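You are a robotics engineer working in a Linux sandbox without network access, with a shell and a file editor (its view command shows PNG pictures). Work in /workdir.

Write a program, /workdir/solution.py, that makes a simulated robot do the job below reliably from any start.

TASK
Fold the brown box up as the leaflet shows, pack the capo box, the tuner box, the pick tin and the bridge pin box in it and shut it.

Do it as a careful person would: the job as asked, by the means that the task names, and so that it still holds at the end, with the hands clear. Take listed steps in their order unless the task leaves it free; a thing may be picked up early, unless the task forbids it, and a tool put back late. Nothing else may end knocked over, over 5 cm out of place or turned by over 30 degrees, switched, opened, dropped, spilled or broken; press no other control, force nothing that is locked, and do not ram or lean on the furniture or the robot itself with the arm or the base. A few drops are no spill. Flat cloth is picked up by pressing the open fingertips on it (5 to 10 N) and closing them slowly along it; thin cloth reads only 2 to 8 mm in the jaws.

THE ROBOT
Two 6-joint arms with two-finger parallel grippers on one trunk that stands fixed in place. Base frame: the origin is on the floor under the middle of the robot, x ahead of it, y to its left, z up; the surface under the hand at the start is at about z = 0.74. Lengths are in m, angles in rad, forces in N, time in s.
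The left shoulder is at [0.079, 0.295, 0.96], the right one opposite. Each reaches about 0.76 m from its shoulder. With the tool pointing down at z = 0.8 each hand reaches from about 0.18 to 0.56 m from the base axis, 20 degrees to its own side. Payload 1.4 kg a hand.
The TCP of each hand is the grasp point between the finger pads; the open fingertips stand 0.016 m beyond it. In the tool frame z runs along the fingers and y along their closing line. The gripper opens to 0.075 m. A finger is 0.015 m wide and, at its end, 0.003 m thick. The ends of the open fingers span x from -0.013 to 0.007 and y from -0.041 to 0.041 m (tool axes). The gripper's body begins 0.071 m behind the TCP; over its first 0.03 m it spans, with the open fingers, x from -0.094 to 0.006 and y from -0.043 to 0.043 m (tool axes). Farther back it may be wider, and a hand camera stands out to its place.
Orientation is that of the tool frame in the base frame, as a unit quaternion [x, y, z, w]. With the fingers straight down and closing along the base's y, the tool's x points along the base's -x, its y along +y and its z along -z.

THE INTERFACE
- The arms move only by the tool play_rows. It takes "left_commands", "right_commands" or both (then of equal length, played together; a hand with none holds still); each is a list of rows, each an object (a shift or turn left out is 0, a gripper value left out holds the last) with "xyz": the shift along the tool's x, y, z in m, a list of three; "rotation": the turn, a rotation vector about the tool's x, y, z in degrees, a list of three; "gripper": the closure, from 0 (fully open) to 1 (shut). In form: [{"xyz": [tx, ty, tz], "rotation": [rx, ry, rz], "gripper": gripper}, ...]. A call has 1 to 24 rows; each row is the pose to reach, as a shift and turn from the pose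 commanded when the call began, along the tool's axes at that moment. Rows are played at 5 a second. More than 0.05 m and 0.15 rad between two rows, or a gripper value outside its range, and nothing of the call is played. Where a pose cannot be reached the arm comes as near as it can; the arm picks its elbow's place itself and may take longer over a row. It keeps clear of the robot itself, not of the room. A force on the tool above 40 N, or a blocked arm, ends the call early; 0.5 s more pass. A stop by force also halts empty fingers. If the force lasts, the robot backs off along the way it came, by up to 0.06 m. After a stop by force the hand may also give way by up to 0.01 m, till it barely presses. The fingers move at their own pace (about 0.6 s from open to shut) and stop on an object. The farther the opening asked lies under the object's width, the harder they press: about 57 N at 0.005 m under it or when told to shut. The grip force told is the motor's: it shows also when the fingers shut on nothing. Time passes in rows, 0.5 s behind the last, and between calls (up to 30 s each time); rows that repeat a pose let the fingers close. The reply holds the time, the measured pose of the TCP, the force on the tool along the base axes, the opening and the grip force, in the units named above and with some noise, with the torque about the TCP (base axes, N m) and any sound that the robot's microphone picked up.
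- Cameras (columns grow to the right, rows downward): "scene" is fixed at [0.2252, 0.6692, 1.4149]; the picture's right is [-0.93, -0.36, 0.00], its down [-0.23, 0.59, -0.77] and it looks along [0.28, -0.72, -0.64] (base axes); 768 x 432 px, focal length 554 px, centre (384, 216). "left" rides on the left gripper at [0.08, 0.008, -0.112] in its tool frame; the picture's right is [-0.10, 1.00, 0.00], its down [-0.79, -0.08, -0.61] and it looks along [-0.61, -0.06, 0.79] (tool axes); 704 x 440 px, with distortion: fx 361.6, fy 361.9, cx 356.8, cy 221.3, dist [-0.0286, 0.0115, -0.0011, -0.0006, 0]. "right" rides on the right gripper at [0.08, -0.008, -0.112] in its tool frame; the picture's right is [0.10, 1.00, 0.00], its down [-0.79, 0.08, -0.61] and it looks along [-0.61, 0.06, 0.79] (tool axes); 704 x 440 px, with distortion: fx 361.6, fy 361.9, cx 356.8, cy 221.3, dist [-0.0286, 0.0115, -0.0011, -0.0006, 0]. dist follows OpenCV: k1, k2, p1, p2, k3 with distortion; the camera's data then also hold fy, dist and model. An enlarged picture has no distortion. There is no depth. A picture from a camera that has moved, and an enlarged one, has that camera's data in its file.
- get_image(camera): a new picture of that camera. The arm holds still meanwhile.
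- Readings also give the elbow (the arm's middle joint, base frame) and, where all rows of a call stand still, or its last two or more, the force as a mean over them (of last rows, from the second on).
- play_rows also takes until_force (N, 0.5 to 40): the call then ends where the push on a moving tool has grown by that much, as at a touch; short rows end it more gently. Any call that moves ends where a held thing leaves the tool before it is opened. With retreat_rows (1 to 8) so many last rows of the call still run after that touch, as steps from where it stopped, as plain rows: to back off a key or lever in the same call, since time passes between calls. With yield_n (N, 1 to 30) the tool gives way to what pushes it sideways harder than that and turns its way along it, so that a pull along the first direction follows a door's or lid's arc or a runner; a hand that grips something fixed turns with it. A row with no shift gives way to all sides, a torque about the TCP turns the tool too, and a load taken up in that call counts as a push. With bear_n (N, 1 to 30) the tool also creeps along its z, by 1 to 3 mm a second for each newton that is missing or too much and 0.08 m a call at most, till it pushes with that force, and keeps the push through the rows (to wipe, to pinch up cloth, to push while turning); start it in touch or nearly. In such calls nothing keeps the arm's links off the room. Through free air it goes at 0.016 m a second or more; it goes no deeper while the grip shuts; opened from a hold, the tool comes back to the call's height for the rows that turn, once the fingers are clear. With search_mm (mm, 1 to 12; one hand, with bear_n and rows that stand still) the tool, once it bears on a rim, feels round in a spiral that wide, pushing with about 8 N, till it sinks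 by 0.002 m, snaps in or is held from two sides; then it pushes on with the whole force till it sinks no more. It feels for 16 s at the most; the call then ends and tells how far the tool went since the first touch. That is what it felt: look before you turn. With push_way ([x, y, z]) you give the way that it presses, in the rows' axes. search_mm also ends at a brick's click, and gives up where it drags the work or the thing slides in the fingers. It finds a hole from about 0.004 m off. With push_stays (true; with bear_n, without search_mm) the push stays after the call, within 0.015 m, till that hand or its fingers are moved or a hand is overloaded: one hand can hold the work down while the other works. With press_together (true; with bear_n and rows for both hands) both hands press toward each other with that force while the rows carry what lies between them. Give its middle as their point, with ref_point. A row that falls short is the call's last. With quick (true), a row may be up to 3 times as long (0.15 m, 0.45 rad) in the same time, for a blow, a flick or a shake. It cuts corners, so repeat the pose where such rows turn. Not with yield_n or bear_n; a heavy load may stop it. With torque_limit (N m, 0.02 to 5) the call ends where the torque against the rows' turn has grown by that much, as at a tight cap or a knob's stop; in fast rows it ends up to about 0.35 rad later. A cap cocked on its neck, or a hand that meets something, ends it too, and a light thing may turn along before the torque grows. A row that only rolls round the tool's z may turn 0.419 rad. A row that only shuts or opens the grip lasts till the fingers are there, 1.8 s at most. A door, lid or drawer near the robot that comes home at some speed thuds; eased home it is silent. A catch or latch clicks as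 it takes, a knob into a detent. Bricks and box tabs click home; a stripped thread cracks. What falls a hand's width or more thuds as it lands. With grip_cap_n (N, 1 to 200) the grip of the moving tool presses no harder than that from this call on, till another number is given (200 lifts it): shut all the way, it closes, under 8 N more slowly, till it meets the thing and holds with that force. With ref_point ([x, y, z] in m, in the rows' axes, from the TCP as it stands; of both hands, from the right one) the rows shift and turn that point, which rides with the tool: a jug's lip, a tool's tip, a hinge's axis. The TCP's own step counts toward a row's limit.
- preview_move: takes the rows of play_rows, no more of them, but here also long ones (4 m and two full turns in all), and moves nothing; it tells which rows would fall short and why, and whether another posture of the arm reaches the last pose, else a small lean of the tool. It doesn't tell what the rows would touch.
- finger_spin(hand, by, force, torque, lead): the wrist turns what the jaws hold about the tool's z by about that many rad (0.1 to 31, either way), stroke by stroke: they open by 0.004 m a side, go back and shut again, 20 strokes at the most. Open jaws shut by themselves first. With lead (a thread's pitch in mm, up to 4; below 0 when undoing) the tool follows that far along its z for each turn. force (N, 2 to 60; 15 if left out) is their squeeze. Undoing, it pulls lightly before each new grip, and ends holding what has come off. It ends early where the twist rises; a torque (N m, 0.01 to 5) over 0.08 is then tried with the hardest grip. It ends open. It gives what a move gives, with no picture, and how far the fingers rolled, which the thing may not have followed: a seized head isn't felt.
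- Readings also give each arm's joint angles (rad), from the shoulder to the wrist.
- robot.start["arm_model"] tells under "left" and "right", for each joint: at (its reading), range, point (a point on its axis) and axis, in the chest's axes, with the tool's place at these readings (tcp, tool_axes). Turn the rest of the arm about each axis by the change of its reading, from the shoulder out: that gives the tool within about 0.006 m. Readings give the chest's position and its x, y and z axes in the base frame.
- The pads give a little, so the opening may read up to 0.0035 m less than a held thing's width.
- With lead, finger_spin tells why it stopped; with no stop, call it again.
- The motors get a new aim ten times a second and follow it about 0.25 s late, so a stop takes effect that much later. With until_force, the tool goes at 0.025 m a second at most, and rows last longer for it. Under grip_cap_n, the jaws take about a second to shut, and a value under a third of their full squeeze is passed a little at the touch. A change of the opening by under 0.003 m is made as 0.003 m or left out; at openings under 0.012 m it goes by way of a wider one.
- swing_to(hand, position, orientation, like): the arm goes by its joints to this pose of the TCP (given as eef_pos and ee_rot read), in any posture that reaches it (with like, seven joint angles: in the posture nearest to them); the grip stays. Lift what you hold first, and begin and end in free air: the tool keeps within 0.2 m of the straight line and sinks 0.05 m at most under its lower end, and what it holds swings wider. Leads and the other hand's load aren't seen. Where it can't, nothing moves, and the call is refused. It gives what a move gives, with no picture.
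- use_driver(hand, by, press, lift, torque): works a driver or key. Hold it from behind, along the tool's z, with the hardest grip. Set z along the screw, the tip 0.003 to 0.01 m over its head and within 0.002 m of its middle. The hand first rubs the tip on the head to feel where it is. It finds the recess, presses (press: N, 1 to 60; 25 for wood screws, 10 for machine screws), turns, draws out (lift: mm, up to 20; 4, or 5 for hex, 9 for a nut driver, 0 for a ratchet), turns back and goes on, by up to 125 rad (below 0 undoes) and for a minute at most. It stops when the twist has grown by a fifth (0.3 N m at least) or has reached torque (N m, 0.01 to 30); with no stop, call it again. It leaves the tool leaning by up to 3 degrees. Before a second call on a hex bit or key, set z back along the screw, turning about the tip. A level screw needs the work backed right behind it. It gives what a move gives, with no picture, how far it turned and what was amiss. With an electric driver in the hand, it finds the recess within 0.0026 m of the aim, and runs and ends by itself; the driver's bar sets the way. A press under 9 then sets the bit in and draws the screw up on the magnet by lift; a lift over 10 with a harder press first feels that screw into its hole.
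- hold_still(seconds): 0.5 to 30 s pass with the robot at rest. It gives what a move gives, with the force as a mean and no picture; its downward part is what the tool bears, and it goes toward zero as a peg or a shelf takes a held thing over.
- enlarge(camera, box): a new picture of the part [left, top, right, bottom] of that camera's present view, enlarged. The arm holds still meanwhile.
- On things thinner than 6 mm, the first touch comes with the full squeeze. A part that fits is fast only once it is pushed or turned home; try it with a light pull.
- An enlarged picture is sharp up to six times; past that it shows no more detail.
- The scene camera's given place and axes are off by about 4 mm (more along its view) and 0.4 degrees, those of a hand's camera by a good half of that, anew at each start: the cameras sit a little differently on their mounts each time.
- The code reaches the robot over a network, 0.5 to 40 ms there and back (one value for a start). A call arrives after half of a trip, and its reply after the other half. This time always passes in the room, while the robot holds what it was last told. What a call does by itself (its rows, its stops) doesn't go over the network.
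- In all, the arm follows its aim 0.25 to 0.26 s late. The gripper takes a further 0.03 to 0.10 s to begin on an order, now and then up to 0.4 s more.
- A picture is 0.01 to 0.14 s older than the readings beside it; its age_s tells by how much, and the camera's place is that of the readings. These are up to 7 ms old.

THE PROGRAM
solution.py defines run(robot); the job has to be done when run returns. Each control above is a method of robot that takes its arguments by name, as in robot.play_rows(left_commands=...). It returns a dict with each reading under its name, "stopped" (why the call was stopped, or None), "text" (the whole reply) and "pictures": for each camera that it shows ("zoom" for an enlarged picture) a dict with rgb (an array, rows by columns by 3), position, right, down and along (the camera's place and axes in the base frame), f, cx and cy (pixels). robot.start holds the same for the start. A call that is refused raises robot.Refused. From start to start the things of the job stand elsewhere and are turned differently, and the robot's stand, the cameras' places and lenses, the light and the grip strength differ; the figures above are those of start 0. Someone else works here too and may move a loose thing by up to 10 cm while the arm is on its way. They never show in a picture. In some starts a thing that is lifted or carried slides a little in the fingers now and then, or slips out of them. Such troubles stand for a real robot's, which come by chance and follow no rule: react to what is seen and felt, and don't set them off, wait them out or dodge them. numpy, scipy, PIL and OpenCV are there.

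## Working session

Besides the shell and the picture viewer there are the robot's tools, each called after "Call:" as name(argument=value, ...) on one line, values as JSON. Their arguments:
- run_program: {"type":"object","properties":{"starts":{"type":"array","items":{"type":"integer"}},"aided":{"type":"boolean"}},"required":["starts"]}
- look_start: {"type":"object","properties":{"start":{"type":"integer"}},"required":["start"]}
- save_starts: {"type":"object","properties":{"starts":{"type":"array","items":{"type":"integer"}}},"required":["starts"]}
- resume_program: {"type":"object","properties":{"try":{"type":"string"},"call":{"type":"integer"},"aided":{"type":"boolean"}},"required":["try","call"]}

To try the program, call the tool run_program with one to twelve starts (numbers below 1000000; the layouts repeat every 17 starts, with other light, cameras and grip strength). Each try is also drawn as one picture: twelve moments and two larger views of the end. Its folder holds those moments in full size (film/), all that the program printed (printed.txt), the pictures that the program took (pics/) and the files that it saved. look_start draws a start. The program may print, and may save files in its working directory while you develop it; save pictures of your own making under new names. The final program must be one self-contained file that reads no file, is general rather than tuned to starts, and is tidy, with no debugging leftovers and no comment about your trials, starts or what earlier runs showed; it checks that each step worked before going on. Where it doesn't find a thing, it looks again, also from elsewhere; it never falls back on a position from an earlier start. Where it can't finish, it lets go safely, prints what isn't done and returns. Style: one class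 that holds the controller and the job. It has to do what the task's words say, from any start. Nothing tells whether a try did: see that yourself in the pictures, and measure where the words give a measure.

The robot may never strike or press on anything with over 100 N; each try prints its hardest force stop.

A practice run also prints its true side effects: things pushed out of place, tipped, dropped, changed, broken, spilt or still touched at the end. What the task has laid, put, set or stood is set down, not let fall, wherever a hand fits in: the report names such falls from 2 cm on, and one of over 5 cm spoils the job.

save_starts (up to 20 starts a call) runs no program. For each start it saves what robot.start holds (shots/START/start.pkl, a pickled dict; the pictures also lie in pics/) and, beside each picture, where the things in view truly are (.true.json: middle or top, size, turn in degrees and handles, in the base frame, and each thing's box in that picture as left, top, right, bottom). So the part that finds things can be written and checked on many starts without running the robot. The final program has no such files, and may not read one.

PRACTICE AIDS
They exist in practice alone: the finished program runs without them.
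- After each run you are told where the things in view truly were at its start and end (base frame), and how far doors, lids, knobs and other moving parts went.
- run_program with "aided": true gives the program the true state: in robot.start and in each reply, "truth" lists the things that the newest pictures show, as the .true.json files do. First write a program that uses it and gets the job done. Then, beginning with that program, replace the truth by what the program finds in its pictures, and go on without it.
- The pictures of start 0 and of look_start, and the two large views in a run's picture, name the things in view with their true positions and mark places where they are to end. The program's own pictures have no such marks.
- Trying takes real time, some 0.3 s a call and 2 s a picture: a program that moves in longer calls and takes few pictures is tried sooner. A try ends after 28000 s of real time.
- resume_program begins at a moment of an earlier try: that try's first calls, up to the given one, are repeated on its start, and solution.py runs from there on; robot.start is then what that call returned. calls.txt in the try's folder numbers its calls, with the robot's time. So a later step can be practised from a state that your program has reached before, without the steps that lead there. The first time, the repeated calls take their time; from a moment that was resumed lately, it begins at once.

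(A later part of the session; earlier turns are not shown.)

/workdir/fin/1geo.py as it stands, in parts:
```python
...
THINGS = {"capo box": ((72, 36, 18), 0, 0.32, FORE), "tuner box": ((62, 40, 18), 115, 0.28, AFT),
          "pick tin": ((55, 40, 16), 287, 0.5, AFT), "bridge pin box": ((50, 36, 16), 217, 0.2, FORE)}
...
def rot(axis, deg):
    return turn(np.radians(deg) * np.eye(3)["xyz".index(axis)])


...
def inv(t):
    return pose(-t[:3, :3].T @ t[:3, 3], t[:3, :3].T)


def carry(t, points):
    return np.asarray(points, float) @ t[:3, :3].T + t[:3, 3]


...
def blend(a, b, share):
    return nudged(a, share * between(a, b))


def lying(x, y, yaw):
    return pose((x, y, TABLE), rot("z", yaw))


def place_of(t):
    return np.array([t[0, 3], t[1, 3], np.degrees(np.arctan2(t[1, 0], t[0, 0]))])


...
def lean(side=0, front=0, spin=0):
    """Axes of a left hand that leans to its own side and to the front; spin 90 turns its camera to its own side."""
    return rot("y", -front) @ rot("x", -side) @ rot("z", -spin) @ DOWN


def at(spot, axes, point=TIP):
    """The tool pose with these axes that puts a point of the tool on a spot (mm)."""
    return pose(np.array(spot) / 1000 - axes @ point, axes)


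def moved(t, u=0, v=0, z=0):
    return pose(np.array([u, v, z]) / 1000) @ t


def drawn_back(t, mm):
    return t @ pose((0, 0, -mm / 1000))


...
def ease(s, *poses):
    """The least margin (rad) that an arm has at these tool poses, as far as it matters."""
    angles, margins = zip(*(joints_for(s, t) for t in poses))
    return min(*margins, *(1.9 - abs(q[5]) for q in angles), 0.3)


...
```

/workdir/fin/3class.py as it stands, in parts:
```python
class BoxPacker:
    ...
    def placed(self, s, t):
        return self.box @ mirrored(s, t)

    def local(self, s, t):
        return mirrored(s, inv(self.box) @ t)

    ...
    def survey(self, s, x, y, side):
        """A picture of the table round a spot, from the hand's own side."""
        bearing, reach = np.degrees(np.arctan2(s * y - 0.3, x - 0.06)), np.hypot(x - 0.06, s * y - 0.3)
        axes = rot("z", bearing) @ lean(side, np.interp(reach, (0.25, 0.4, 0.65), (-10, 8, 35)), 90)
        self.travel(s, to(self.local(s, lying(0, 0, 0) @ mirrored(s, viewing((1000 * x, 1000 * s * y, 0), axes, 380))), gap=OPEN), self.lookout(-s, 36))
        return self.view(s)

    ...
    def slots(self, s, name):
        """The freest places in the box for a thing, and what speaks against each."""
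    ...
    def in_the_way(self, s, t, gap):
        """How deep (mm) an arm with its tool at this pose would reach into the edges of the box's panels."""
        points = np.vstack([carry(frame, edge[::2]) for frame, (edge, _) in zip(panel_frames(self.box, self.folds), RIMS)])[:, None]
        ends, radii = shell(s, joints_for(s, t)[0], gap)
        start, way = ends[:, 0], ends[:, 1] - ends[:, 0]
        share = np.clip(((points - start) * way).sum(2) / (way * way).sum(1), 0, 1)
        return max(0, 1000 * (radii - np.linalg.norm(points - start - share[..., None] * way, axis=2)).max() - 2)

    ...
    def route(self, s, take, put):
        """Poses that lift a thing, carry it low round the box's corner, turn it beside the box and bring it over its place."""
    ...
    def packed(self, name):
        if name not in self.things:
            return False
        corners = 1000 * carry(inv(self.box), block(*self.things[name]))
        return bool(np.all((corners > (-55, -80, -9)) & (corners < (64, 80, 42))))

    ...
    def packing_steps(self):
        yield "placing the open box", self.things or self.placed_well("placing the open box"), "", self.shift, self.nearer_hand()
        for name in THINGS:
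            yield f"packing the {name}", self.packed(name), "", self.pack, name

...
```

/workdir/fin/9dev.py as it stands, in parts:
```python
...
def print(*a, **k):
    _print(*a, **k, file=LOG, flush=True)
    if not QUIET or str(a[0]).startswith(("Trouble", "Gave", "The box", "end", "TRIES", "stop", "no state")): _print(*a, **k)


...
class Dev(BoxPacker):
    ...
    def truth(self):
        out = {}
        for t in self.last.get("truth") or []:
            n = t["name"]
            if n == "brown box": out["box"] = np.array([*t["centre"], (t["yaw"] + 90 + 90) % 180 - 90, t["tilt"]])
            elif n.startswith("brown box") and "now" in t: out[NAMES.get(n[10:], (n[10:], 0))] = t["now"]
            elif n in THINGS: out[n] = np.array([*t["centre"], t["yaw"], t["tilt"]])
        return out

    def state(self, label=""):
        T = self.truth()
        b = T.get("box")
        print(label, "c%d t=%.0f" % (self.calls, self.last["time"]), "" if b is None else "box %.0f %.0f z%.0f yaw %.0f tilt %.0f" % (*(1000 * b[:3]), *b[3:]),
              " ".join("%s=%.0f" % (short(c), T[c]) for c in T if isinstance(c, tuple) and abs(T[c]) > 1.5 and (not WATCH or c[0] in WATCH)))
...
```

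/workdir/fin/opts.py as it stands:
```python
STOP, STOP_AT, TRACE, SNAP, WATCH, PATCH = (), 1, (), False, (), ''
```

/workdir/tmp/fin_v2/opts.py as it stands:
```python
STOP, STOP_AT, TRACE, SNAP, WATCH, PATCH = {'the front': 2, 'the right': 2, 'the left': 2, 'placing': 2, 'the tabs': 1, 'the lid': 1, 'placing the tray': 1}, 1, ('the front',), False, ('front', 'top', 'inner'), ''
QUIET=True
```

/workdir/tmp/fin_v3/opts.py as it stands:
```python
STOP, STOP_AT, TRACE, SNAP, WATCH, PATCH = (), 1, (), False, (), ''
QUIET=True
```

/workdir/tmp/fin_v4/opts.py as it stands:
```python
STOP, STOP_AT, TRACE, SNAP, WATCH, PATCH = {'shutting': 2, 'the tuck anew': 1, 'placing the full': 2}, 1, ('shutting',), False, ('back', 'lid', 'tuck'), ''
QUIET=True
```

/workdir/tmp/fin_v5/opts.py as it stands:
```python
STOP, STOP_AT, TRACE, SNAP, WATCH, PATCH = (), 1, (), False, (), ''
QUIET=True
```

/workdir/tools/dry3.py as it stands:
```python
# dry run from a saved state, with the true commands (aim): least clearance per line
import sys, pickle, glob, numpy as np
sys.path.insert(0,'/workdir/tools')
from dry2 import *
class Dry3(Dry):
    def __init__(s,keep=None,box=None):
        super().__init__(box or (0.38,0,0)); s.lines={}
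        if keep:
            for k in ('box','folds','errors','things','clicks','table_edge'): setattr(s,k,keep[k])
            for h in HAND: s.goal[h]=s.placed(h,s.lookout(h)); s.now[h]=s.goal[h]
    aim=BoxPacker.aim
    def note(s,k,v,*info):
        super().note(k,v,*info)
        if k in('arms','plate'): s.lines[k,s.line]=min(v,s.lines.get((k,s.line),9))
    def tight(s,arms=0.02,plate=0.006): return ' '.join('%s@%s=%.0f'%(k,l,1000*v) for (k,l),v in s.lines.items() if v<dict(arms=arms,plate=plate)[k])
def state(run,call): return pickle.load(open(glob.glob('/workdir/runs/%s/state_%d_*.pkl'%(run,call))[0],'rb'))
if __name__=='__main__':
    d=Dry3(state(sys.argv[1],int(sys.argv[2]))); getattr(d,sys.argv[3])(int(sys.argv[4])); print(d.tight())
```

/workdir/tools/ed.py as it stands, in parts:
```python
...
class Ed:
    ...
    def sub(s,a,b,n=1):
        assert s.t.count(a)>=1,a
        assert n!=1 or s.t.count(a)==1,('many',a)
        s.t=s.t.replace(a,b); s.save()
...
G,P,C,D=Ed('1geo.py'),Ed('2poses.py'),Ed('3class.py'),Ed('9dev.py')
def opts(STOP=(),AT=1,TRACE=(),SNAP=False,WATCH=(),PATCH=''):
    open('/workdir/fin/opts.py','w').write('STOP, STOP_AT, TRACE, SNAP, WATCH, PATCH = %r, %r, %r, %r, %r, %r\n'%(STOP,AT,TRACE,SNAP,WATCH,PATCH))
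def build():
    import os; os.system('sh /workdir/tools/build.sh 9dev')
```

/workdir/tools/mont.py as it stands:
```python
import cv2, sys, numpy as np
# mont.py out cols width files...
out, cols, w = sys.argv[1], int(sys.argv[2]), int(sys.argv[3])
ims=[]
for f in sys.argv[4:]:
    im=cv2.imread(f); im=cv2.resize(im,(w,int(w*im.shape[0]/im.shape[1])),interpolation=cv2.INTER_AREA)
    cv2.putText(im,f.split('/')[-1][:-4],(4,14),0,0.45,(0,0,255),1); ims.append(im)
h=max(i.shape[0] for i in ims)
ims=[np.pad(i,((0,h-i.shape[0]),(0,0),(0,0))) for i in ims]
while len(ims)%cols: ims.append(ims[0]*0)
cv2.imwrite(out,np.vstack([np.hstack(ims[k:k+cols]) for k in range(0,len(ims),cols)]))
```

```bash
cd /workdir && cut -c1-220 runs/134_start44/log.txt | head -50
```

```text
state 133_start44/state_396_645.00.pkl
  look[396] t=648 box 388 -30 3 off -5 4 1 top=61(83)
== packing the tuner box 
   found right [410. -97. -87.] (62, 40, 18) true [415. -91. 772. -91.  46.]
   previews 1
   plan width 40 tool z [-0.64  0.   -0.77] slot [ 23. -37. -90.] z 3
   slid tuner box -2
   inspect capo box [-29.  34.  90.] True true [-30.  35.  12.  90.   0.]
   inspect tuner box [ 21. -38.  91.] True true [ 21. -37.  12.  91.   0.]
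   inspect pick tin [19. 44. 91.] True true [19. 45. 11. 90.  0.]
  look[450] t=711 box 387 -31 3 off -6 3 1 top=60(83)
== packing the bridge pin box 
   found right [ 350. -276.   50.] (50, 36, 16) true [ 356. -279.  748.   49.    0.]
   previews 1
   plan width 36 tool z [ 0.  0. -1.] slot [-26. -43.  90.] z 3
   slid bridge pin box 0
   inspect capo box [-27.  37.  90.] True true [-30.  35.  12.  90.   0.]
   inspect tuner box [ 23. -35.  91.] True true [ 21. -37.  12.  90.   0.]
   inspect pick tin [21. 47. 91.] True true [19. 45. 11. 90.  0.]
   inspect bridge pin box [-26. -45.  90.] True true [-29. -46.  11.  90.   0.]
  look[479] t=745 box 387 -31 3 off -6 3 1 top=59(83)
== placing the full box -1
  look[488] t=756 box 380 -34 1 off -5 3 1 top=59(83)
== shutting the lid +1
Trouble with looking at the box: the box is not to be seen
Trouble with looking at the box: the box is not to be seen
  look[546] t=841 box 251 -96 24 off -4 3 0 top=56(83) back=22 lid=48 tuck=86(14) Lwing=80(93) Rwing=99(92)
== placing the full box -1
   >> call 557 t=845.0 right hand out of reach, approached as far as the arm can: row 3 (row 3: the arm would meet the robot's body; short by 0.022 m and 0.0 rad)
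Trouble with placing the full box: a pose was out of reach
  look[564] t=859 box 275 -149 32 off -3 3 1 top=50(83) tuck=85(14)
== shutting the lid +1
   >> call 568 t=862.4 right hand out of reach, approached as far as the arm can: row 11 (row 11: the arm would meet the robot's body; short by 0.004 m and 0.035 rad)
Trouble with shutting the lid: a pose was out of reach
   >> call 570 t=864.8 right hand out of reach, approached as far as the arm can: row 4 (row 4: the arm would meet the robot's body; short by 0.012 m and 0.017 rad)
   >> call 573 t=871.4 right hand out of reach, approached as far as the arm can: row 4 (row 4: the arm would meet the robot's body; short by 0.015 m and 0.017 rad)
  look[575] t=875 box 276 -148 32 off -2 4 1 top=44(83) back=21 lid=48 tuck=13 Lwing=94 Rwing=103(92)
== placing the full box -1
  look[584] t=888 box 279 -150 16 off -1 3 0 top=38(83) Rwing=104(92)
== the tuck anew +1
  look[596] t=909 box 281 -150 14 off -5 4 0 top=31(80) back=19 lid=45 Rwing=105(92)
== placing the full box -1
   >> call 601 t=913.5 right hand out of reach, approached as far as the arm can: row 3 (row 3: the arm would meet the robot's body; short by 0.014 m and 0.0 rad)
Trouble with placing the full box: a pose was out of reach
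  look[608] t=928 box 298 -214 13 off -1 4 0 top=26(80) Rwing=106(92)
== placing the full box -1
  look[617] t=941 box 363 -159 1 off -3 4 0 top=26(80) Rwing=106(92)
== the front wall anew -1
  look[629] t=960 box 363 -159 2 off -3 3 1 top=26(82) Rwing=107(92)
== shutting the lid +1
```

View /workdir/runs/134_start44/film.png

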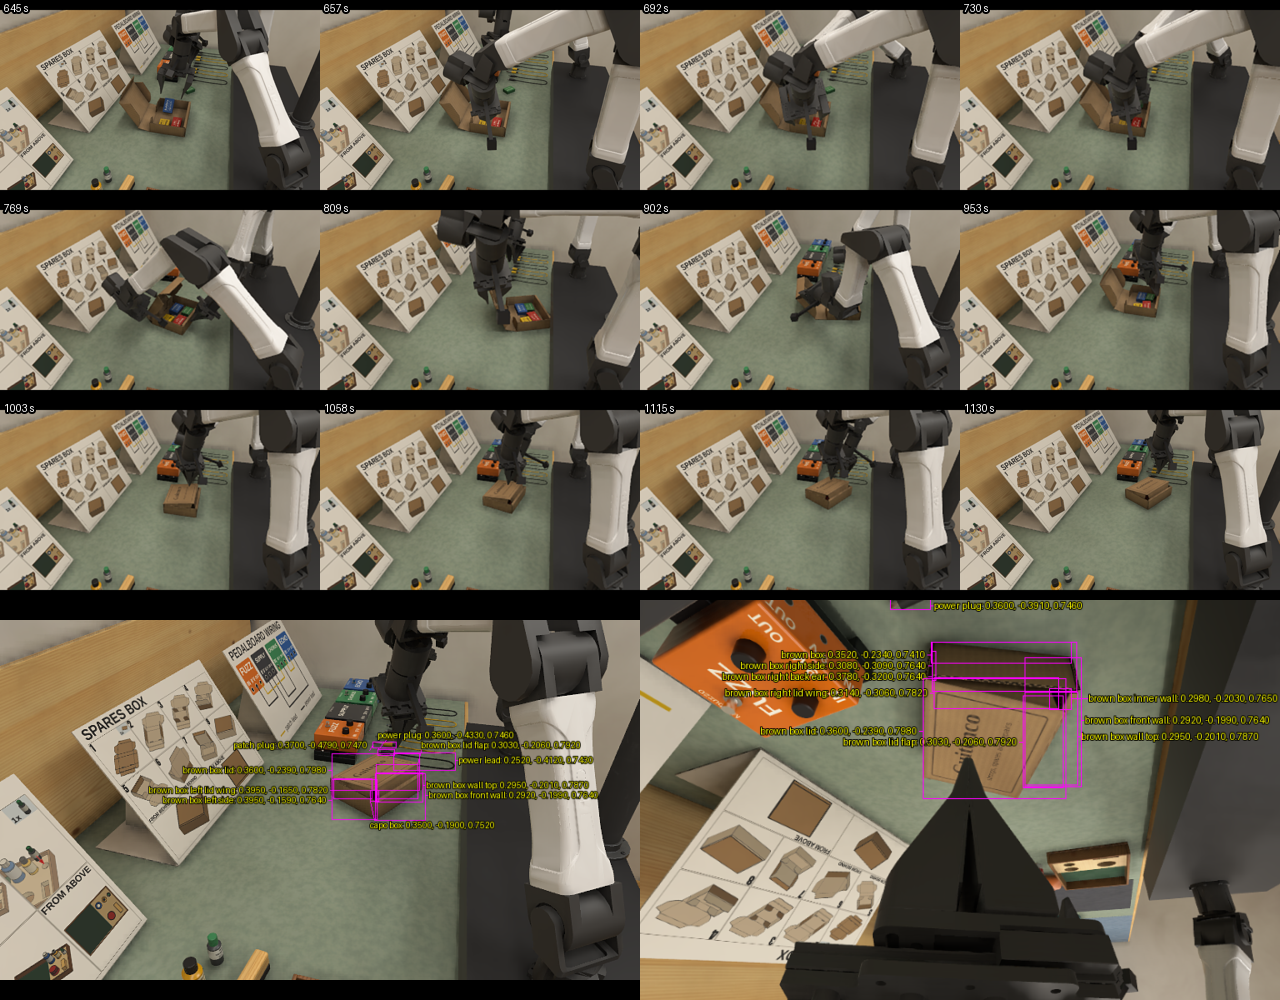

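```bash
cd /workdir && sed -n 50,60p runs/134_start44/log.txt | cut -c1-200; cat > /tmp/e1.py <<'EOF'
import sys; sys.path.insert(0,'/workdir/tools')
from ed import *
opts(STOP={'placing the full':2,'shutting the lid':2},TRACE=('shutting',),SNAP=True,WATCH=('back','lid','tuck')); open('/workdir/fin/opts.py','a').write('QUIET=True\n'); build()
EOF
python3 /tmp/e1.py; python3 - <<'EOF'
import sys; sys.path.insert(0,'/workdir/tools')
from dry3 import *
for c in (396,450,479,488):
    k=state('134_start44',c); print(c,{a[0]+str(a[1]):round(b) for a,b in k['folds'].items() if a[0] in('back','lid','tuck')})
EOF
```

```text
== shutting the lid +1
  look[655] t=997 box 362 -159 2 off -3 4 1 top=26(82) back=89 lid=82 tuck=91 Lwing=95(92) Rwing=100(92)
== placing the full box -1
   >> call 660 t=1002.4 stopped: stopped in row 3 (right hand): the force on the tool passed its limit at 45 N (the readings are from after the
Trouble with placing the full box: stopped in row 3 (right hand): the force on the tool passed its limit at 45 N (the readings are from after the stop); the commanded pose is now the measured one
  look[667] t=1016 box 363 -155 2 off -3 4 1 top=26(82)
== shutting the lid +1
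  look[692] t=1051 box 360 -195 -12 off -3 4 1 top=22(82) inner=109(97) back=88 lid=81(83) tuck=90 Lwing=95(92) Rwing=99(91)
== placing the full box -1
   >> call 697 t=1057.5 stopped: stopped in row 3 (right hand): the force on the tool passed its limit at 52 N (the readings are from after the
Trouble with placing the full box: stopped in row 3 (right hand): the force on the tool passed its limit at 52 N (the readings are from after the stop); the commanded pose is now the measured one
396 {'back0': 38, 'lid0': 40, 'tuck0': 52}
450 {'back0': 36, 'lid0': 40, 'tuck0': 53}
479 {'back0': 35, 'lid0': 40, 'tuck0': 54}
488 {'back0': 33, 'lid0': 40, 'tuck0': 55}
```

Call:
resume_program(try="134_start44", call=488, aided=true)

```text
start 44: the program ran to its end; ended at 821 s after 59 calls; force stops 1, the hardest at 40 N; side effects: none; picture: runs/135_start44/film.png
truly, at the start (base frame, m): brown box middle [0.343, -0.073, 0.741], turned -74.0 degrees; capo box middle [0.481, 0.219, 0.749], turned 140.0 degrees; brown box inside top [0.344, -0.073, 0.743], turned -74.0 degrees; tuner box middle [0.532, -0.276, 0.749], turned -126.0 degrees; pick tin middle [0.328, 0.165, 0.748], turned 83.0 degrees; bridge pin box middle [0.356, -0.279, 0.748], turned 49.0 degrees; brown box left side middle [0.313, 0.032, 0.741], turned to 0.0 degrees (shut 90.0, open 0.0); brown box left front ear middle [0.222, 0.006, 0.741], turned to -0.0 degrees (shut 90.0, open 0.0); brown box left back ear middle [0.401, 0.056, 0.741], turned to 0.0 degrees (shut 90.0, open 0.0); brown box front wall middle [0.255, -0.098, 0.741], turned to -0.0 degrees (shut 90.0, open 0.0); brown box wall top middle [0.23, -0.106, 0.741], turned to -0.0 degrees (shut 90.0, open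 0.0); brown box right front ear middle [0.282, -0.204, 0.741], turned to -0.0 degrees (shut 90.0, open 0.0); brown box right side middle [0.373, -0.178, 0.741], turned to 0.0 degrees (shut 90.0, open 0.0); brown box inner wall middle [0.205, -0.113, 0.741], turned to 0.0 degrees (shut 90.0, open 0.0); brown box back wall middle [0.431, -0.048, 0.741], turned to -0.0 degrees (shut 90.0, open 0.0); brown box left lid wing middle [0.49, 0.071, 0.741], turned to 0.0 degrees (shut 90.0, open 0.0)
truly, at the end (base frame, m): brown box middle [0.267, -0.11, 0.741], turned -65.0 degrees; capo box middle [0.222, -0.093, 0.752], turned 124.0 degrees; brown box inside top [0.268, -0.11, 0.743], turned -65.0 degrees; tuner box middle [0.289, -0.136, 0.752], turned -73.0 degrees; pick tin middle [0.265, -0.055, 0.751], turned 118.0 degrees; bridge pin box middle [0.254, -0.156, 0.751], turned 110.0 degrees; brown box left lid wing middle [0.349, 0.018, 0.822], turned to 92.6 degrees (shut 90.0, open 0.0); brown box lid flap middle [0.417, -0.04, 0.885], turned to 49.7 degrees (shut 90.0, open 0.0); brown box right side middle [0.304, -0.189, 0.764], turned to 88.9 degrees (shut 90.0, open 0.0); brown box lid middle [0.396, -0.05, 0.812], turned to 44.5 degrees (shut 90.0, open 0.0); brown box left back ear middle [0.301, -0.026, 0.764], turned to 87.6 degrees (shut 90.0, open 0.0); brown box right lid wing middle [0.418, -0.129, 0.822], turned to 92.5 degrees (shut 90.0, open 0.0); brown box wall top middle [0.207, -0.138, 0.787], turned to 80.3 degrees (shut 90.0, open 0.0); brown box left side middle [0.23, -0.031, 0.764], turned to 89.0 degrees (shut 90.0, open 0.0); brown box right back ear middle [0.354, -0.137, 0.764], turned to 84.9 degrees (shut 90.0, open 0.0); brown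 box inner wall middle [0.21, -0.137, 0.765], turned to 98.7 degrees (shut 90.0, open 0.0)
truly, parts that move: brown box left side turns from 90 (shut) to 0 (open) degrees: 0 at the start, 0 to 89 on the way, 89 at the end; brown box left front ear turns from 90 (shut) to 0 (open) degrees: -0 at the start, -0 to 90 on the way, 89.6 at the end; brown box left back ear turns from 90 (shut) to 0 (open) degrees: 0 at the start, 0 to 136.6 on the way, 87.6 at the end; brown box front wall turns from 90 (shut) to 0 (open) degrees: -0 at the start, -0 to 90.5 on the way, 89.4 at the end; brown box wall top turns from 90 (shut) to 0 (open) degrees: -0 at the start, -0 to 83.3 on the way, 80.3 at the end; brown box right front ear turns from 90 (shut) to 0 (open) degrees: -0 at the start, -0 to 90 on the way, 89.6 at the end; brown box right side turns from 90 (shut) to 0 (open) degrees: 0 at the start, 0 to 89.3 on the way, 88.9 at the end; brown box inner wall turns from 90 (shut) to 0 (open) degrees: 0 at the start, 0 to 98.7 on the way, 98.7 at the end
Trouble with shutting the lid: stopped in row 5 (left hand): the force on the tool passed its limit at 40 N (the readings are from after the stop); the commanded pose is now the measured one
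stop before placing the full box
end c547 t=820 box 267 -110 z741 yaw 25 tilt 0 tuck=50 lid=44
TRIES {'drawing the blank out': 2, 'packing the tuner box': 3, 'placing the full box': 2} troubles ('packing the tuner box', 'shutting the lid')
```

```bash
cd /workdir && cut -c1-200 runs/135_start44/log.txt | head -44; Z=$(ls runs/135_start44/pics/*zoom*.png | head -9); python3 tools/mont.py tmp/m.png 3 500 $Z
```

```text
state 134_start44/state_488_753.80.pkl
  look[488] t=756 box 380 -34 1 off -5 3 1 top=59(83)
== shutting the lid +1
  travel:788 c492 t=759 box 385 -37 z741 yaw 0 tilt 0 lid=45 tuck=49
         l tip [177. 131.  64.] err [-1.  2. -5.] gap 19.9 | r tip [-98. -28.  96.] err [-4.  0. -0.] gap 0.0
  shut:1267 c493 t=761 box 385 -42 z741 yaw -4 tilt 0 lid=48 tuck=49
         l tip [184.  32.  62.] err [1. 2. 3.] gap 19.9 | r tip [-75. -24.  36.] err [-1.  4. -1.] gap 0.0
  shut:1269 c500 t=767 box 383 -45 z741 yaw -5 tilt 0 lid=72 back=46
         l tip [85. 45. 67.] err [ 9.  1. -3.] gap 75.0 | r tip [-72. -29.  38.] err [ 2. -1.  1.] gap 0.0
  shut:1271 c502 t=769 box 373 -59 z741 yaw -15 tilt 0 lid=72 back=47
         l tip [80. 15. 69.] err [7. 3. 5.] gap 75.0 | r tip [-75. -29.  36.] err [-1. -1. -0.] gap 0.0
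  shut:1271 c504 t=770 box 372 -59 z745 yaw -15 tilt 3 lid=69 back=54
         l tip [70. 15. 80.] err [14.  1. 15.] gap 74.8 | r tip [-75. -28.  36.] err [-2. -0. -1.] gap 0.0
  shut:1271 c506 t=772 box 372 -59 z746 yaw -16 tilt 4 lid=68 back=56
         l tip [71. 11. 91.] err [25. -7. 33.] gap 74.8 | r tip [-76. -29.  36.] err [-2. -1. -1.] gap 0.0
  shut:1272 c508 t=775 box 359 -58 z741 yaw -14 tilt 0 lid=68 back=57
         l tip [65. 14. 82.] err [20. -4. 24.] gap 75.0 | r tip [-111.  -26.   67.] err [-7. -4.  1.] gap 0.0
  guide_tuck:1287 c515 t=780 box 355 -62 z741 yaw -9 tilt 0 lid=74 back=49 tuck=90
         l tip [66. 13. 81.] err [21. -5. 22.] gap 74.8 | r tip [-105.  -18.   64.] err [-19.   4.  -3.] gap 0.0
  guide_tuck:1287 c517 t=781 box 360 -66 z744 yaw -4 tilt 2 lid=77 back=43
         l tip [68. 16. 78.] err [23. -3. 20.] gap 74.5 | r tip [-79.  -7.  54.] err [ -7.  15. -12.] gap 0.0
   >> call 519 t=783.0 stopped: stopped in row 5 (left hand): the force on the tool passed its limit at 40 N (the readings are from after the 
Trouble with shutting the lid: stopped in row 5 (left hand): the force on the tool passed its limit at 40 N (the readings are from after the stop); the commanded pose is now the measured one
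  let_go:832 c520 t=784 box 261 -109 z741 yaw 27 tilt 0 lid=71 tuck=16 back=3
         l tip [ 1. 38. 27.] err [0. 0. 0.] gap 74.8 | r tip [-27. -26.  76.] err [-2. -1. -0.] gap 0.0
  let_go:846 c522 t=786 box 262 -110 z741 yaw 27 tilt 0 tuck=21 lid=54 back=17
         l tip [ 2. 36. 27.] err [ 2. -2.  0.] gap 75.0 | r tip [-35.  21. 161.] err [ 2. -1. -1.] gap 24.1
  travel:788 c524 t=788 box 262 -110 z741 yaw 27 tilt 0 lid=53 back=17 tuck=21
         l tip [ 2. 36. 27.] err [ 2. -2.  0.] gap 75.0 | r tip [-42. 154. 191.] err [ 1.  4. -4.] gap 24.1
  let_go:846 c525 t=790 box 262 -110 z741 yaw 27 tilt 0 tuck=21 lid=48 back=18
         l tip [ 7. 95. 96.] err [-2. -4. -4.] gap 75.0 | r tip [-43. 154. 192.] err [-0.  4. -3.] gap 24.1
  travel:788 c527 t=792 box 262 -110 z741 yaw 27 tilt 0 tuck=21 lid=48 back=18
         l tip [-37. 149. 197.] err [ 2. -4.  1.] gap 75.0 | r tip [-43. 154. 192.] err [-0.  4. -3.] gap 24.1
  look[529] t=798 box 260 -108 28 off -2 2 1 top=59(82) back=17 lid=49 tuck=22 Lwing=93 Rwing=98(92)
== the tuck anew +1
  look[544] t=820 box 263 -107 26 off -4 3 1 top=60(80) back=18 lid=45
stop before placing the full box
end c547 t=820 box 267 -110 z741 yaw 25 tilt 0 tuck=50 lid=44
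TRIES {'drawing the blank out': 2, 'packing the tuner box': 3, 'placing the full box': 2} troubles ('packing the tuner box', 'shutting the lid')
```

View /workdir/tmp/m.png

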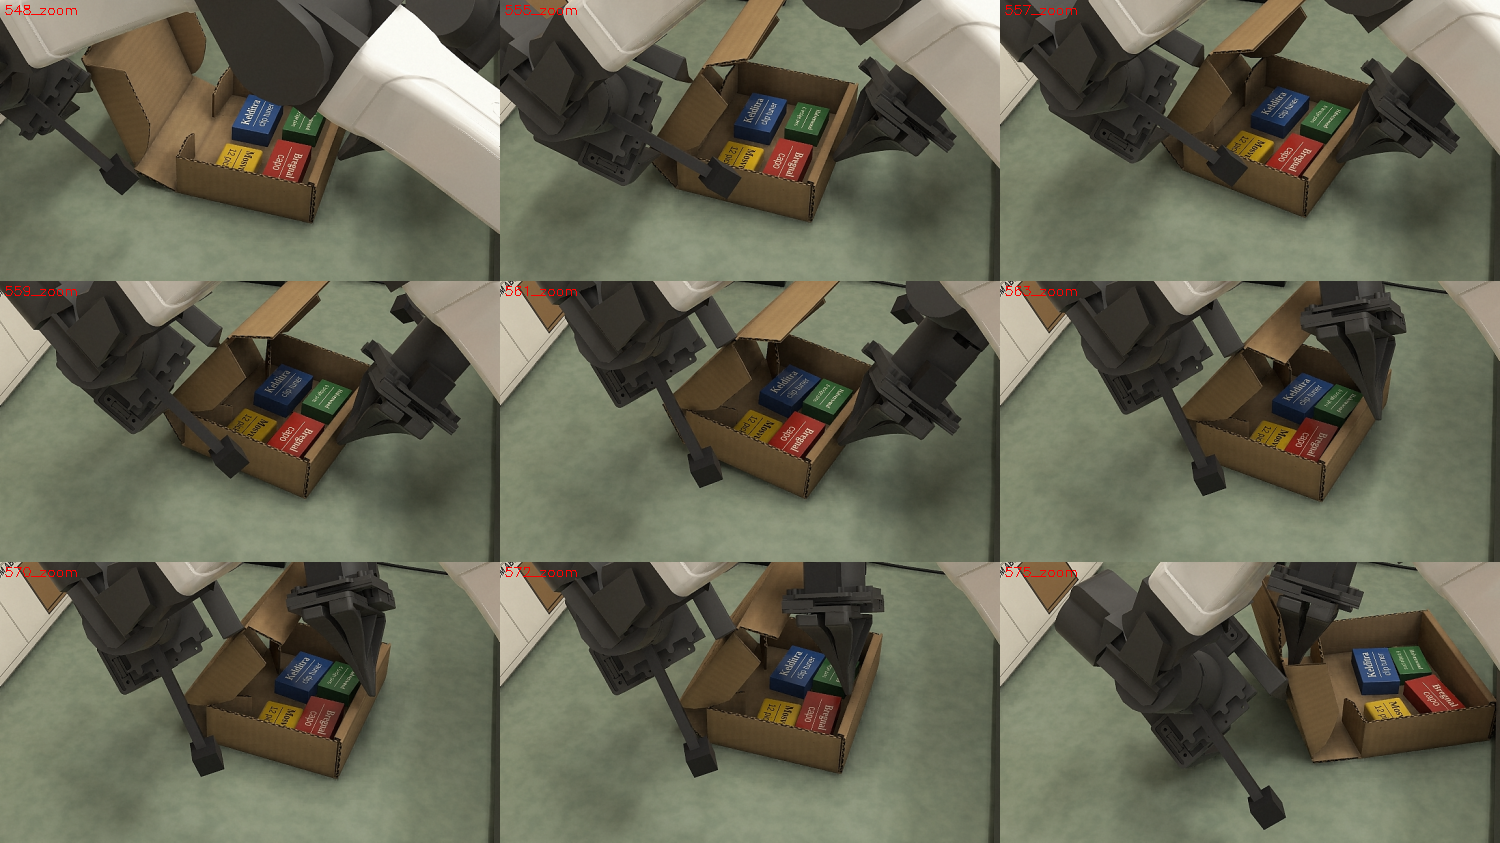

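```bash
cd /workdir && cat tools/relook.py; grep -n "back" runs/131_start44/log.txt | cut -c1-200 | head -20
```

```text
# replay a look offline: relook(run, call, leftpic, rightpic)
import sys,json,glob,pickle,cv2,numpy as np
sys.path.insert(0,'/workdir/tools')
from dry3 import *
np.set_printoptions(suppress=True,precision=1,linewidth=200)
def pic(f):
    p=json.load(open(f[:-4]+'.json')); p['rgb']=cv2.imread(f)[...,::-1]; return p
class Re(BoxPacker):
    def __init__(s,keep,files,gaps=(0,0)):
        vars(s).update(keep); s.pics={HAND[h]:pic(f) for h,f in zip((1,-1),files)}; s.last=dict(s.last); s.n=0
        for h,g in zip((1,-1),gaps):
            q=joints_for(h,camera_pose(s.pics[HAND[h]])@inv(s.mount[h]))[0]
            s.last[HAND[h]+'_joint angles']=np.insert(q,2,0); s.last[HAND[h]+'_finger_gap']=g/1000; s.command[h]=links(h,q)[-1]
    def travel(s,*a):
        s.n+=1
        if s.n>1: raise RuntimeError('second look')
    def call(s,c,camera=None): return {'pictures':s.pics}
def draw(r,views,folds,out,box=None):
    ims=[]
    for v in views:
        im=np.dstack([(v['card']+1)*127]*3).astype(np.uint8)
        for F,c in zip(panel_frames(r.box if box is None else box,folds),CORNERS): cv2.polylines(im,[pixels(v,carry(F,c)).astype(np.int32)],True,(0,0,255),1)
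        ims.append(im)
    cv2.imwrite(out,np.hstack(ims))
4:  look[150] t=302 box 401 -30 4 off -7 4 1 front=19(22) top=7(1) inner=60 back=11 Lside=92(86) Rside=94(89)
12:  look[211] t=398 box 384 -32 1 off -5 2 1 back=35 lid=53
16:  look[237] t=434 box 381 -27 1 off -5 3 1 back=42 lid=47 Lwing=94
21:  look[266] t=474 box 385 -33 2 off -6 3 1 back=46 lid=45 Lwing=93 Rwing=94
23:  look[278] t=497 box 386 -34 0 off -6 3 0 back=39 lid=41 tuck=51
```

```bash
cd /workdir && cat > /tmp/e1.py <<'EOF'
import sys; sys.path.insert(0,'/workdir/tools')
from ed import *
D.sub('''            elif n in THINGS: out[n] = np.array([*t["centre"], t["yaw"], t["tilt"]])
''','''            elif n in THINGS: out[n] = np.array([*t["centre"], t["yaw"], t["tilt"]])
            if n == "brown box lid": lid = t
        if ("lid", 0) in out and ("back", 0) not in out and "box" in out:
            b = np.arange(-5, 95, 0.5)
            u, z = 1000 * carry(inv(lying(*out["box"][[0, 1, 3]])), lid["centre"])[::2]
            out["back", 0] = b[np.argmin(abs(69 + 1.4j + 45 * np.exp(1j * np.radians(b)) + 63 * np.exp(1j * np.radians(b + lid["now"])) - u - 1j * z))]
''')
C.sub('''self.packed(name), "", self.pack, name''','''self.packed(name), "back lid", self.pack, name''')
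opts(STOP={'shutting the lid':1},WATCH=('back','lid','tuck')); open('/workdir/fin/opts.py','a').write('QUIET=True\n'); build()
EOF
python3 /tmp/e1.py
```

```text
(no output)
```

Call:
resume_program(try="131_start44", call=266, aided=true)

```text
start 44: the program ran to its end; ended at 720 s after 189 calls; force stops 0; side effects: none; picture: runs/136_start44/film.png
truly, at the start (base frame, m): brown box middle [0.343, -0.073, 0.741], turned -74.0 degrees; capo box middle [0.481, 0.219, 0.749], turned 140.0 degrees; brown box inside top [0.344, -0.073, 0.743], turned -74.0 degrees; tuner box middle [0.532, -0.276, 0.749], turned -126.0 degrees; pick tin middle [0.328, 0.165, 0.748], turned 83.0 degrees; bridge pin box middle [0.356, -0.279, 0.748], turned 49.0 degrees; brown box left side middle [0.313, 0.032, 0.741], turned to 0.0 degrees (shut 90.0, open 0.0); brown box left front ear middle [0.222, 0.006, 0.741], turned to -0.0 degrees (shut 90.0, open 0.0); brown box left back ear middle [0.401, 0.056, 0.741], turned to 0.0 degrees (shut 90.0, open 0.0); brown box front wall middle [0.255, -0.098, 0.741], turned to -0.0 degrees (shut 90.0, open 0.0); brown box wall top middle [0.23, -0.106, 0.741], turned to -0.0 degrees (shut 90.0, open 0.0); brown box right front ear middle [0.282, -0.204, 0.741], turned to -0.0 degrees (shut 90.0, open 0.0); brown box right side middle [0.373, -0.178, 0.741], turned to 0.0 degrees (shut 90.0, open 0.0); brown box inner wall middle [0.205, -0.113, 0.741], turned to 0.0 degrees (shut 90.0, open 0.0); brown box back wall middle [0.431, -0.048, 0.741], turned to -0.0 degrees (shut 90.0, open 0.0); brown box left lid wing middle [0.49, 0.071, 0.741], turned to 0.0 degrees (shut 90.0, open 0.0)
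truly, at the end (base frame, m): brown box middle [0.395, -0.036, 0.741], turned -87.0 degrees; capo box middle [0.365, -0.007, 0.752], turned 93.0 degrees; brown box inside top [0.396, -0.036, 0.743], turned -87.0 degrees; tuner box middle [0.42, -0.075, 0.752], turned -85.0 degrees; pick tin middle [0.412, 0.01, 0.751], turned 93.0 degrees; bridge pin box middle [0.369, -0.082, 0.751], turned 92.0 degrees; brown box left lid wing middle [0.5, 0.05, 0.832], turned to 91.4 degrees (shut 90.0, open 0.0); brown box right side middle [0.399, -0.123, 0.764], turned to 88.7 degrees (shut 90.0, open 0.0); brown box left side middle [0.391, 0.051, 0.764], turned to 89.0 degrees (shut 90.0, open 0.0); brown box right front ear middle [0.332, -0.098, 0.765], turned to 89.9 degrees (shut 90.0, open 0.0); brown box right lid wing middle [0.507, -0.112, 0.832], turned to 92.1 degrees (shut 90.0, open 0.0); brown box left front ear middle [0.326, 0.019, 0.764], turned to 89.6 degrees (shut 90.0, open 0.0); brown box wall top middle [0.329, -0.039, 0.787], turned to 84.1 degrees (shut 90.0, open 0.0); brown box left back ear middle [0.459, 0.028, 0.764], turned to 87.2 degrees (shut 90.0, open 0.0); brown box lid flap middle [0.524, -0.03, 0.902], turned to 51.4 degrees (shut 90.0, open 0.0); brown box right back ear middle [0.465, -0.095, 0.764], turned to 84.9 degrees (shut 90.0, open 0.0)
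truly, parts that move: brown box left side turns from 90 (shut) to 0 (open) degrees: 0 at the start, 0 to 91.8 on the way, 89 at the end; brown box left front ear turns from 90 (shut) to 0 (open) degrees: -0 at the start, -0 to 90.2 on the way, 89.6 at the end; brown box left back ear turns from 90 (shut) to 0 (open) degrees: 0 at the start, 0 to 90 on the way, 87.2 at the end; brown box front wall turns from 90 (shut) to 0 (open) degrees: -0 at the start, -4.9 to 90.7 on the way, 89.4 at the end; brown box wall top turns from 90 (shut) to 0 (open) degrees: -0 at the start, -1 to 85.4 on the way, 84.1 at the end; brown box right front ear turns from 90 (shut) to 0 (open) degrees: -0 at the start, -0 to 90.1 on the way, 89.9 at the end; brown box right side turns from 90 (shut) to 0 (open) degrees: 0 at the start, 0 to 90.8 on the way, 88.7 at the end; brown box inner wall turns from 90 (shut) to 0 (open) degrees: 0 at the start, -1.3 to 126.4 on the way, 94.9 at the end
Trouble with packing the tuner box: the tuner box is not in the right hand
stop before shutting the lid
end c455 t=719 box 395 -36 z741 yaw 3 tilt 0 tuck=51
TRIES {'drawing the blank out': 2, 'packing the tuner box': 2} troubles ('packing the tuner box',)
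```

```bash
cd /workdir && cut -c1-200 runs/136_start44/log.txt | grep -v inspect
```

```text
state 131_start44/state_266_471.70.pkl
  look[266] t=474 box 386 -32 2 off -5 4 1 back=46 lid=45 Lwing=93 Rwing=95(92)
== the tuck +1
  look[278] t=498 box 387 -34 1 off -6 3 1 back=40 lid=44 tuck=51
== squaring the front wall -1
  look[290] t=517 box 388 -35 0 off -5 2 0 top=67(84)
== packing the capo box 
   found left [470. 222. -39.] (72, 36, 18) true [481. 219. 749. 140.   0.]
   previews 1
   plan width 36 tool z [ 0.09  0.   -1.  ] slot [-26.  32. -90.] z 3
   slid capo box -4
  look[321] t=555 box 388 -34 0 off -5 3 0 top=66(84) back=40 lid=43
== packing the tuner box 
   found right [ 526. -271.   54.] (62, 40, 18) true [ 532. -276.  749. -126.    0.]
   previews 1
   plan width 40 tool z [ 0.26  0.   -0.97] slot [ 23. -37.  90.] z 3
Trouble with packing the tuner box: the tuner box is not in the right hand
  look[353] t=594 box 389 -35 0 off -4 2 0 top=66(84) back=40 lid=43
== packing the tuner box 
   found right [ 507. -178.   53.] (62, 40, 18) true [ 515. -184.  749. -128.    0.]
   previews 1
   plan width 62 tool z [-0.   -0.26 -0.97] slot [ 23. -37.  90.] z 3
   slid tuner box 0
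  look[381] t=633 box 389 -33 3 off -6 3 0 top=66(84) back=29 lid=46
== packing the pick tin 
   found left [320. 169.  84.] (55, 40, 16) true [328. 165. 748.  83.   0.]
   previews 1
   plan width 40 tool z [-0.26  0.   -0.97] slot [23. 40. 90.] z 3
   slid pick tin 0
  look[409] t=666 box 390 -32 3 off -5 4 0 top=66(84) back=29 lid=47
== packing the bridge pin box 
   found right [ 349. -277.   49.] (50, 36, 16) true [ 356. -279.  748.   49.    0.]
   previews 1
   plan width 36 tool z [ 0.  0. -1.] slot [-26. -43.  90.] z 3
   slid bridge pin box -2
  look[452] t=719 box 389 -33 3 off -6 3 0 top=64(84) back=30 lid=47
stop before shutting the lid
end c455 t=719 box 395 -36 z741 yaw 3 tilt 0 tuck=51
TRIES {'drawing the blank out': 2, 'packing the tuner box': 2} troubles ('packing the tuner box',)
```

```bash
cd /workdir && cat > /tmp/t1.py <<'EOF'
import sys,time; sys.path.insert(0,'/workdir/tools')
from dry3 import *
np.set_printoptions(suppress=True,linewidth=200,precision=3)
d=Dry3(state('136_start44',353)); d.views=[]; d.tries=['x']; d.reaches=lambda *a:True
name='tuner box'; size=(62,40,18); s=-1
place=lying(.507,-.178,53); d.things[name]=place,size
d.survey=BoxPacker.survey.__get__(d); d.view=lambda s:None
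g0=d.goal[s]; d.survey(s,.507,-.178,-12); print('survey',[round(d.in_the_way(s,blend(g0,d.goal[s],k/5),75)) for k in range(6)])
for quarter in range(4):
    for tilt in (0,15):
        hold = at((0, 0, size[2] / 2 + tilt / 18), rot("z", 90 * quarter) @ lean(0, tilt), (0.0005, 0, 0.009))
        take=place@hold; w=size[1-quarter%2]
        e=ease(s, take, moved(take, z=40), drawn_back(take, 70))
        if e<0: continue
        for slot,c in d.slots(s,name):
            if ease(s,slot@hold)<0: continue
            t,p=d.local(s,take),d.local(s,slot@hold); t0=time.time()
            print(quarter,tilt,round(e,2),round(c,2),(place_of(inv(d.box)@slot)*(1000,1000,1)).round(0),[round(d.in_the_way(s,d.placed(s,x),g)) for x,g in [(drawn_back(t,70),75),(t,w+14)]+[(x,w) for x in d.route(s,t,p)]+[(p,w+5)]],'%.3f'%(time.time()-t0))
EOF
python3 /tmp/t1.py
```

```text
survey [0, 0, 0, 0, 0, 0]
0 0 0.06 0.15 [-26. -37.  90.] [8, 6, 5, 0, 10, 8, 0, 0, 0, 0, 0, 0, 5] 0.017
0 0 0.06 0.0 [ 23. -37.  90.] [8, 6, 5, 0, 10, 8, 0, 0, 0, 0, 0, 0, 19] 0.016
0 0 0.06 0.1 [23. 37. 90.] [8, 6, 5, 0, 10, 8, 0, 0, 0, 0, 0, 0, 3] 0.017
0 15 0.3 0.15 [-26. -37.  90.] [6, 7, 3, 0, 0, 0, 0, 0, 0, 0, 0, 0, 3] 0.017
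0 15 0.3 0.0 [ 23. -37.  90.] [6, 7, 3, 0, 0, 0, 0, 0, 0, 0, 0, 0, 12] 0.017
0 15 0.3 0.1 [23. 37. 90.] [6, 7, 3, 0, 0, 0, 0, 0, 0, 0, 0, 0, 1] 0.016
3 0 0.1 0.15 [-26. -37.  90.] [0, 0, 0, 0, 0, 0, 0, 0, 0, 0, 0, 0, 18] 0.017
3 0 0.1 0.0 [ 23. -37.  90.] [0, 0, 0, 0, 0, 0, 0, 0, 0, 0, 0, 11, 18] 0.016
3 0 0.1 0.1 [23. 37. 90.] [0, 0, 0, 0, 0, 0, 0, 0, 0, 0, 0, 11, 18] 0.016
3 15 0.3 0.15 [-26. -37.  90.] [8, 0, 0, 0, 0, 0, 0, 0, 0, 0, 0, 0, 0] 0.016
3 15 0.3 0.0 [ 23. -37.  90.] [8, 0, 0, 0, 0, 0, 0, 0, 0, 0, 0, 6, 7] 0.016
3 15 0.3 0.1 [23. 37. 90.] [8, 0, 0, 0, 0, 0, 0, 0, 0, 0, 0, 4, 9] 0.017
```

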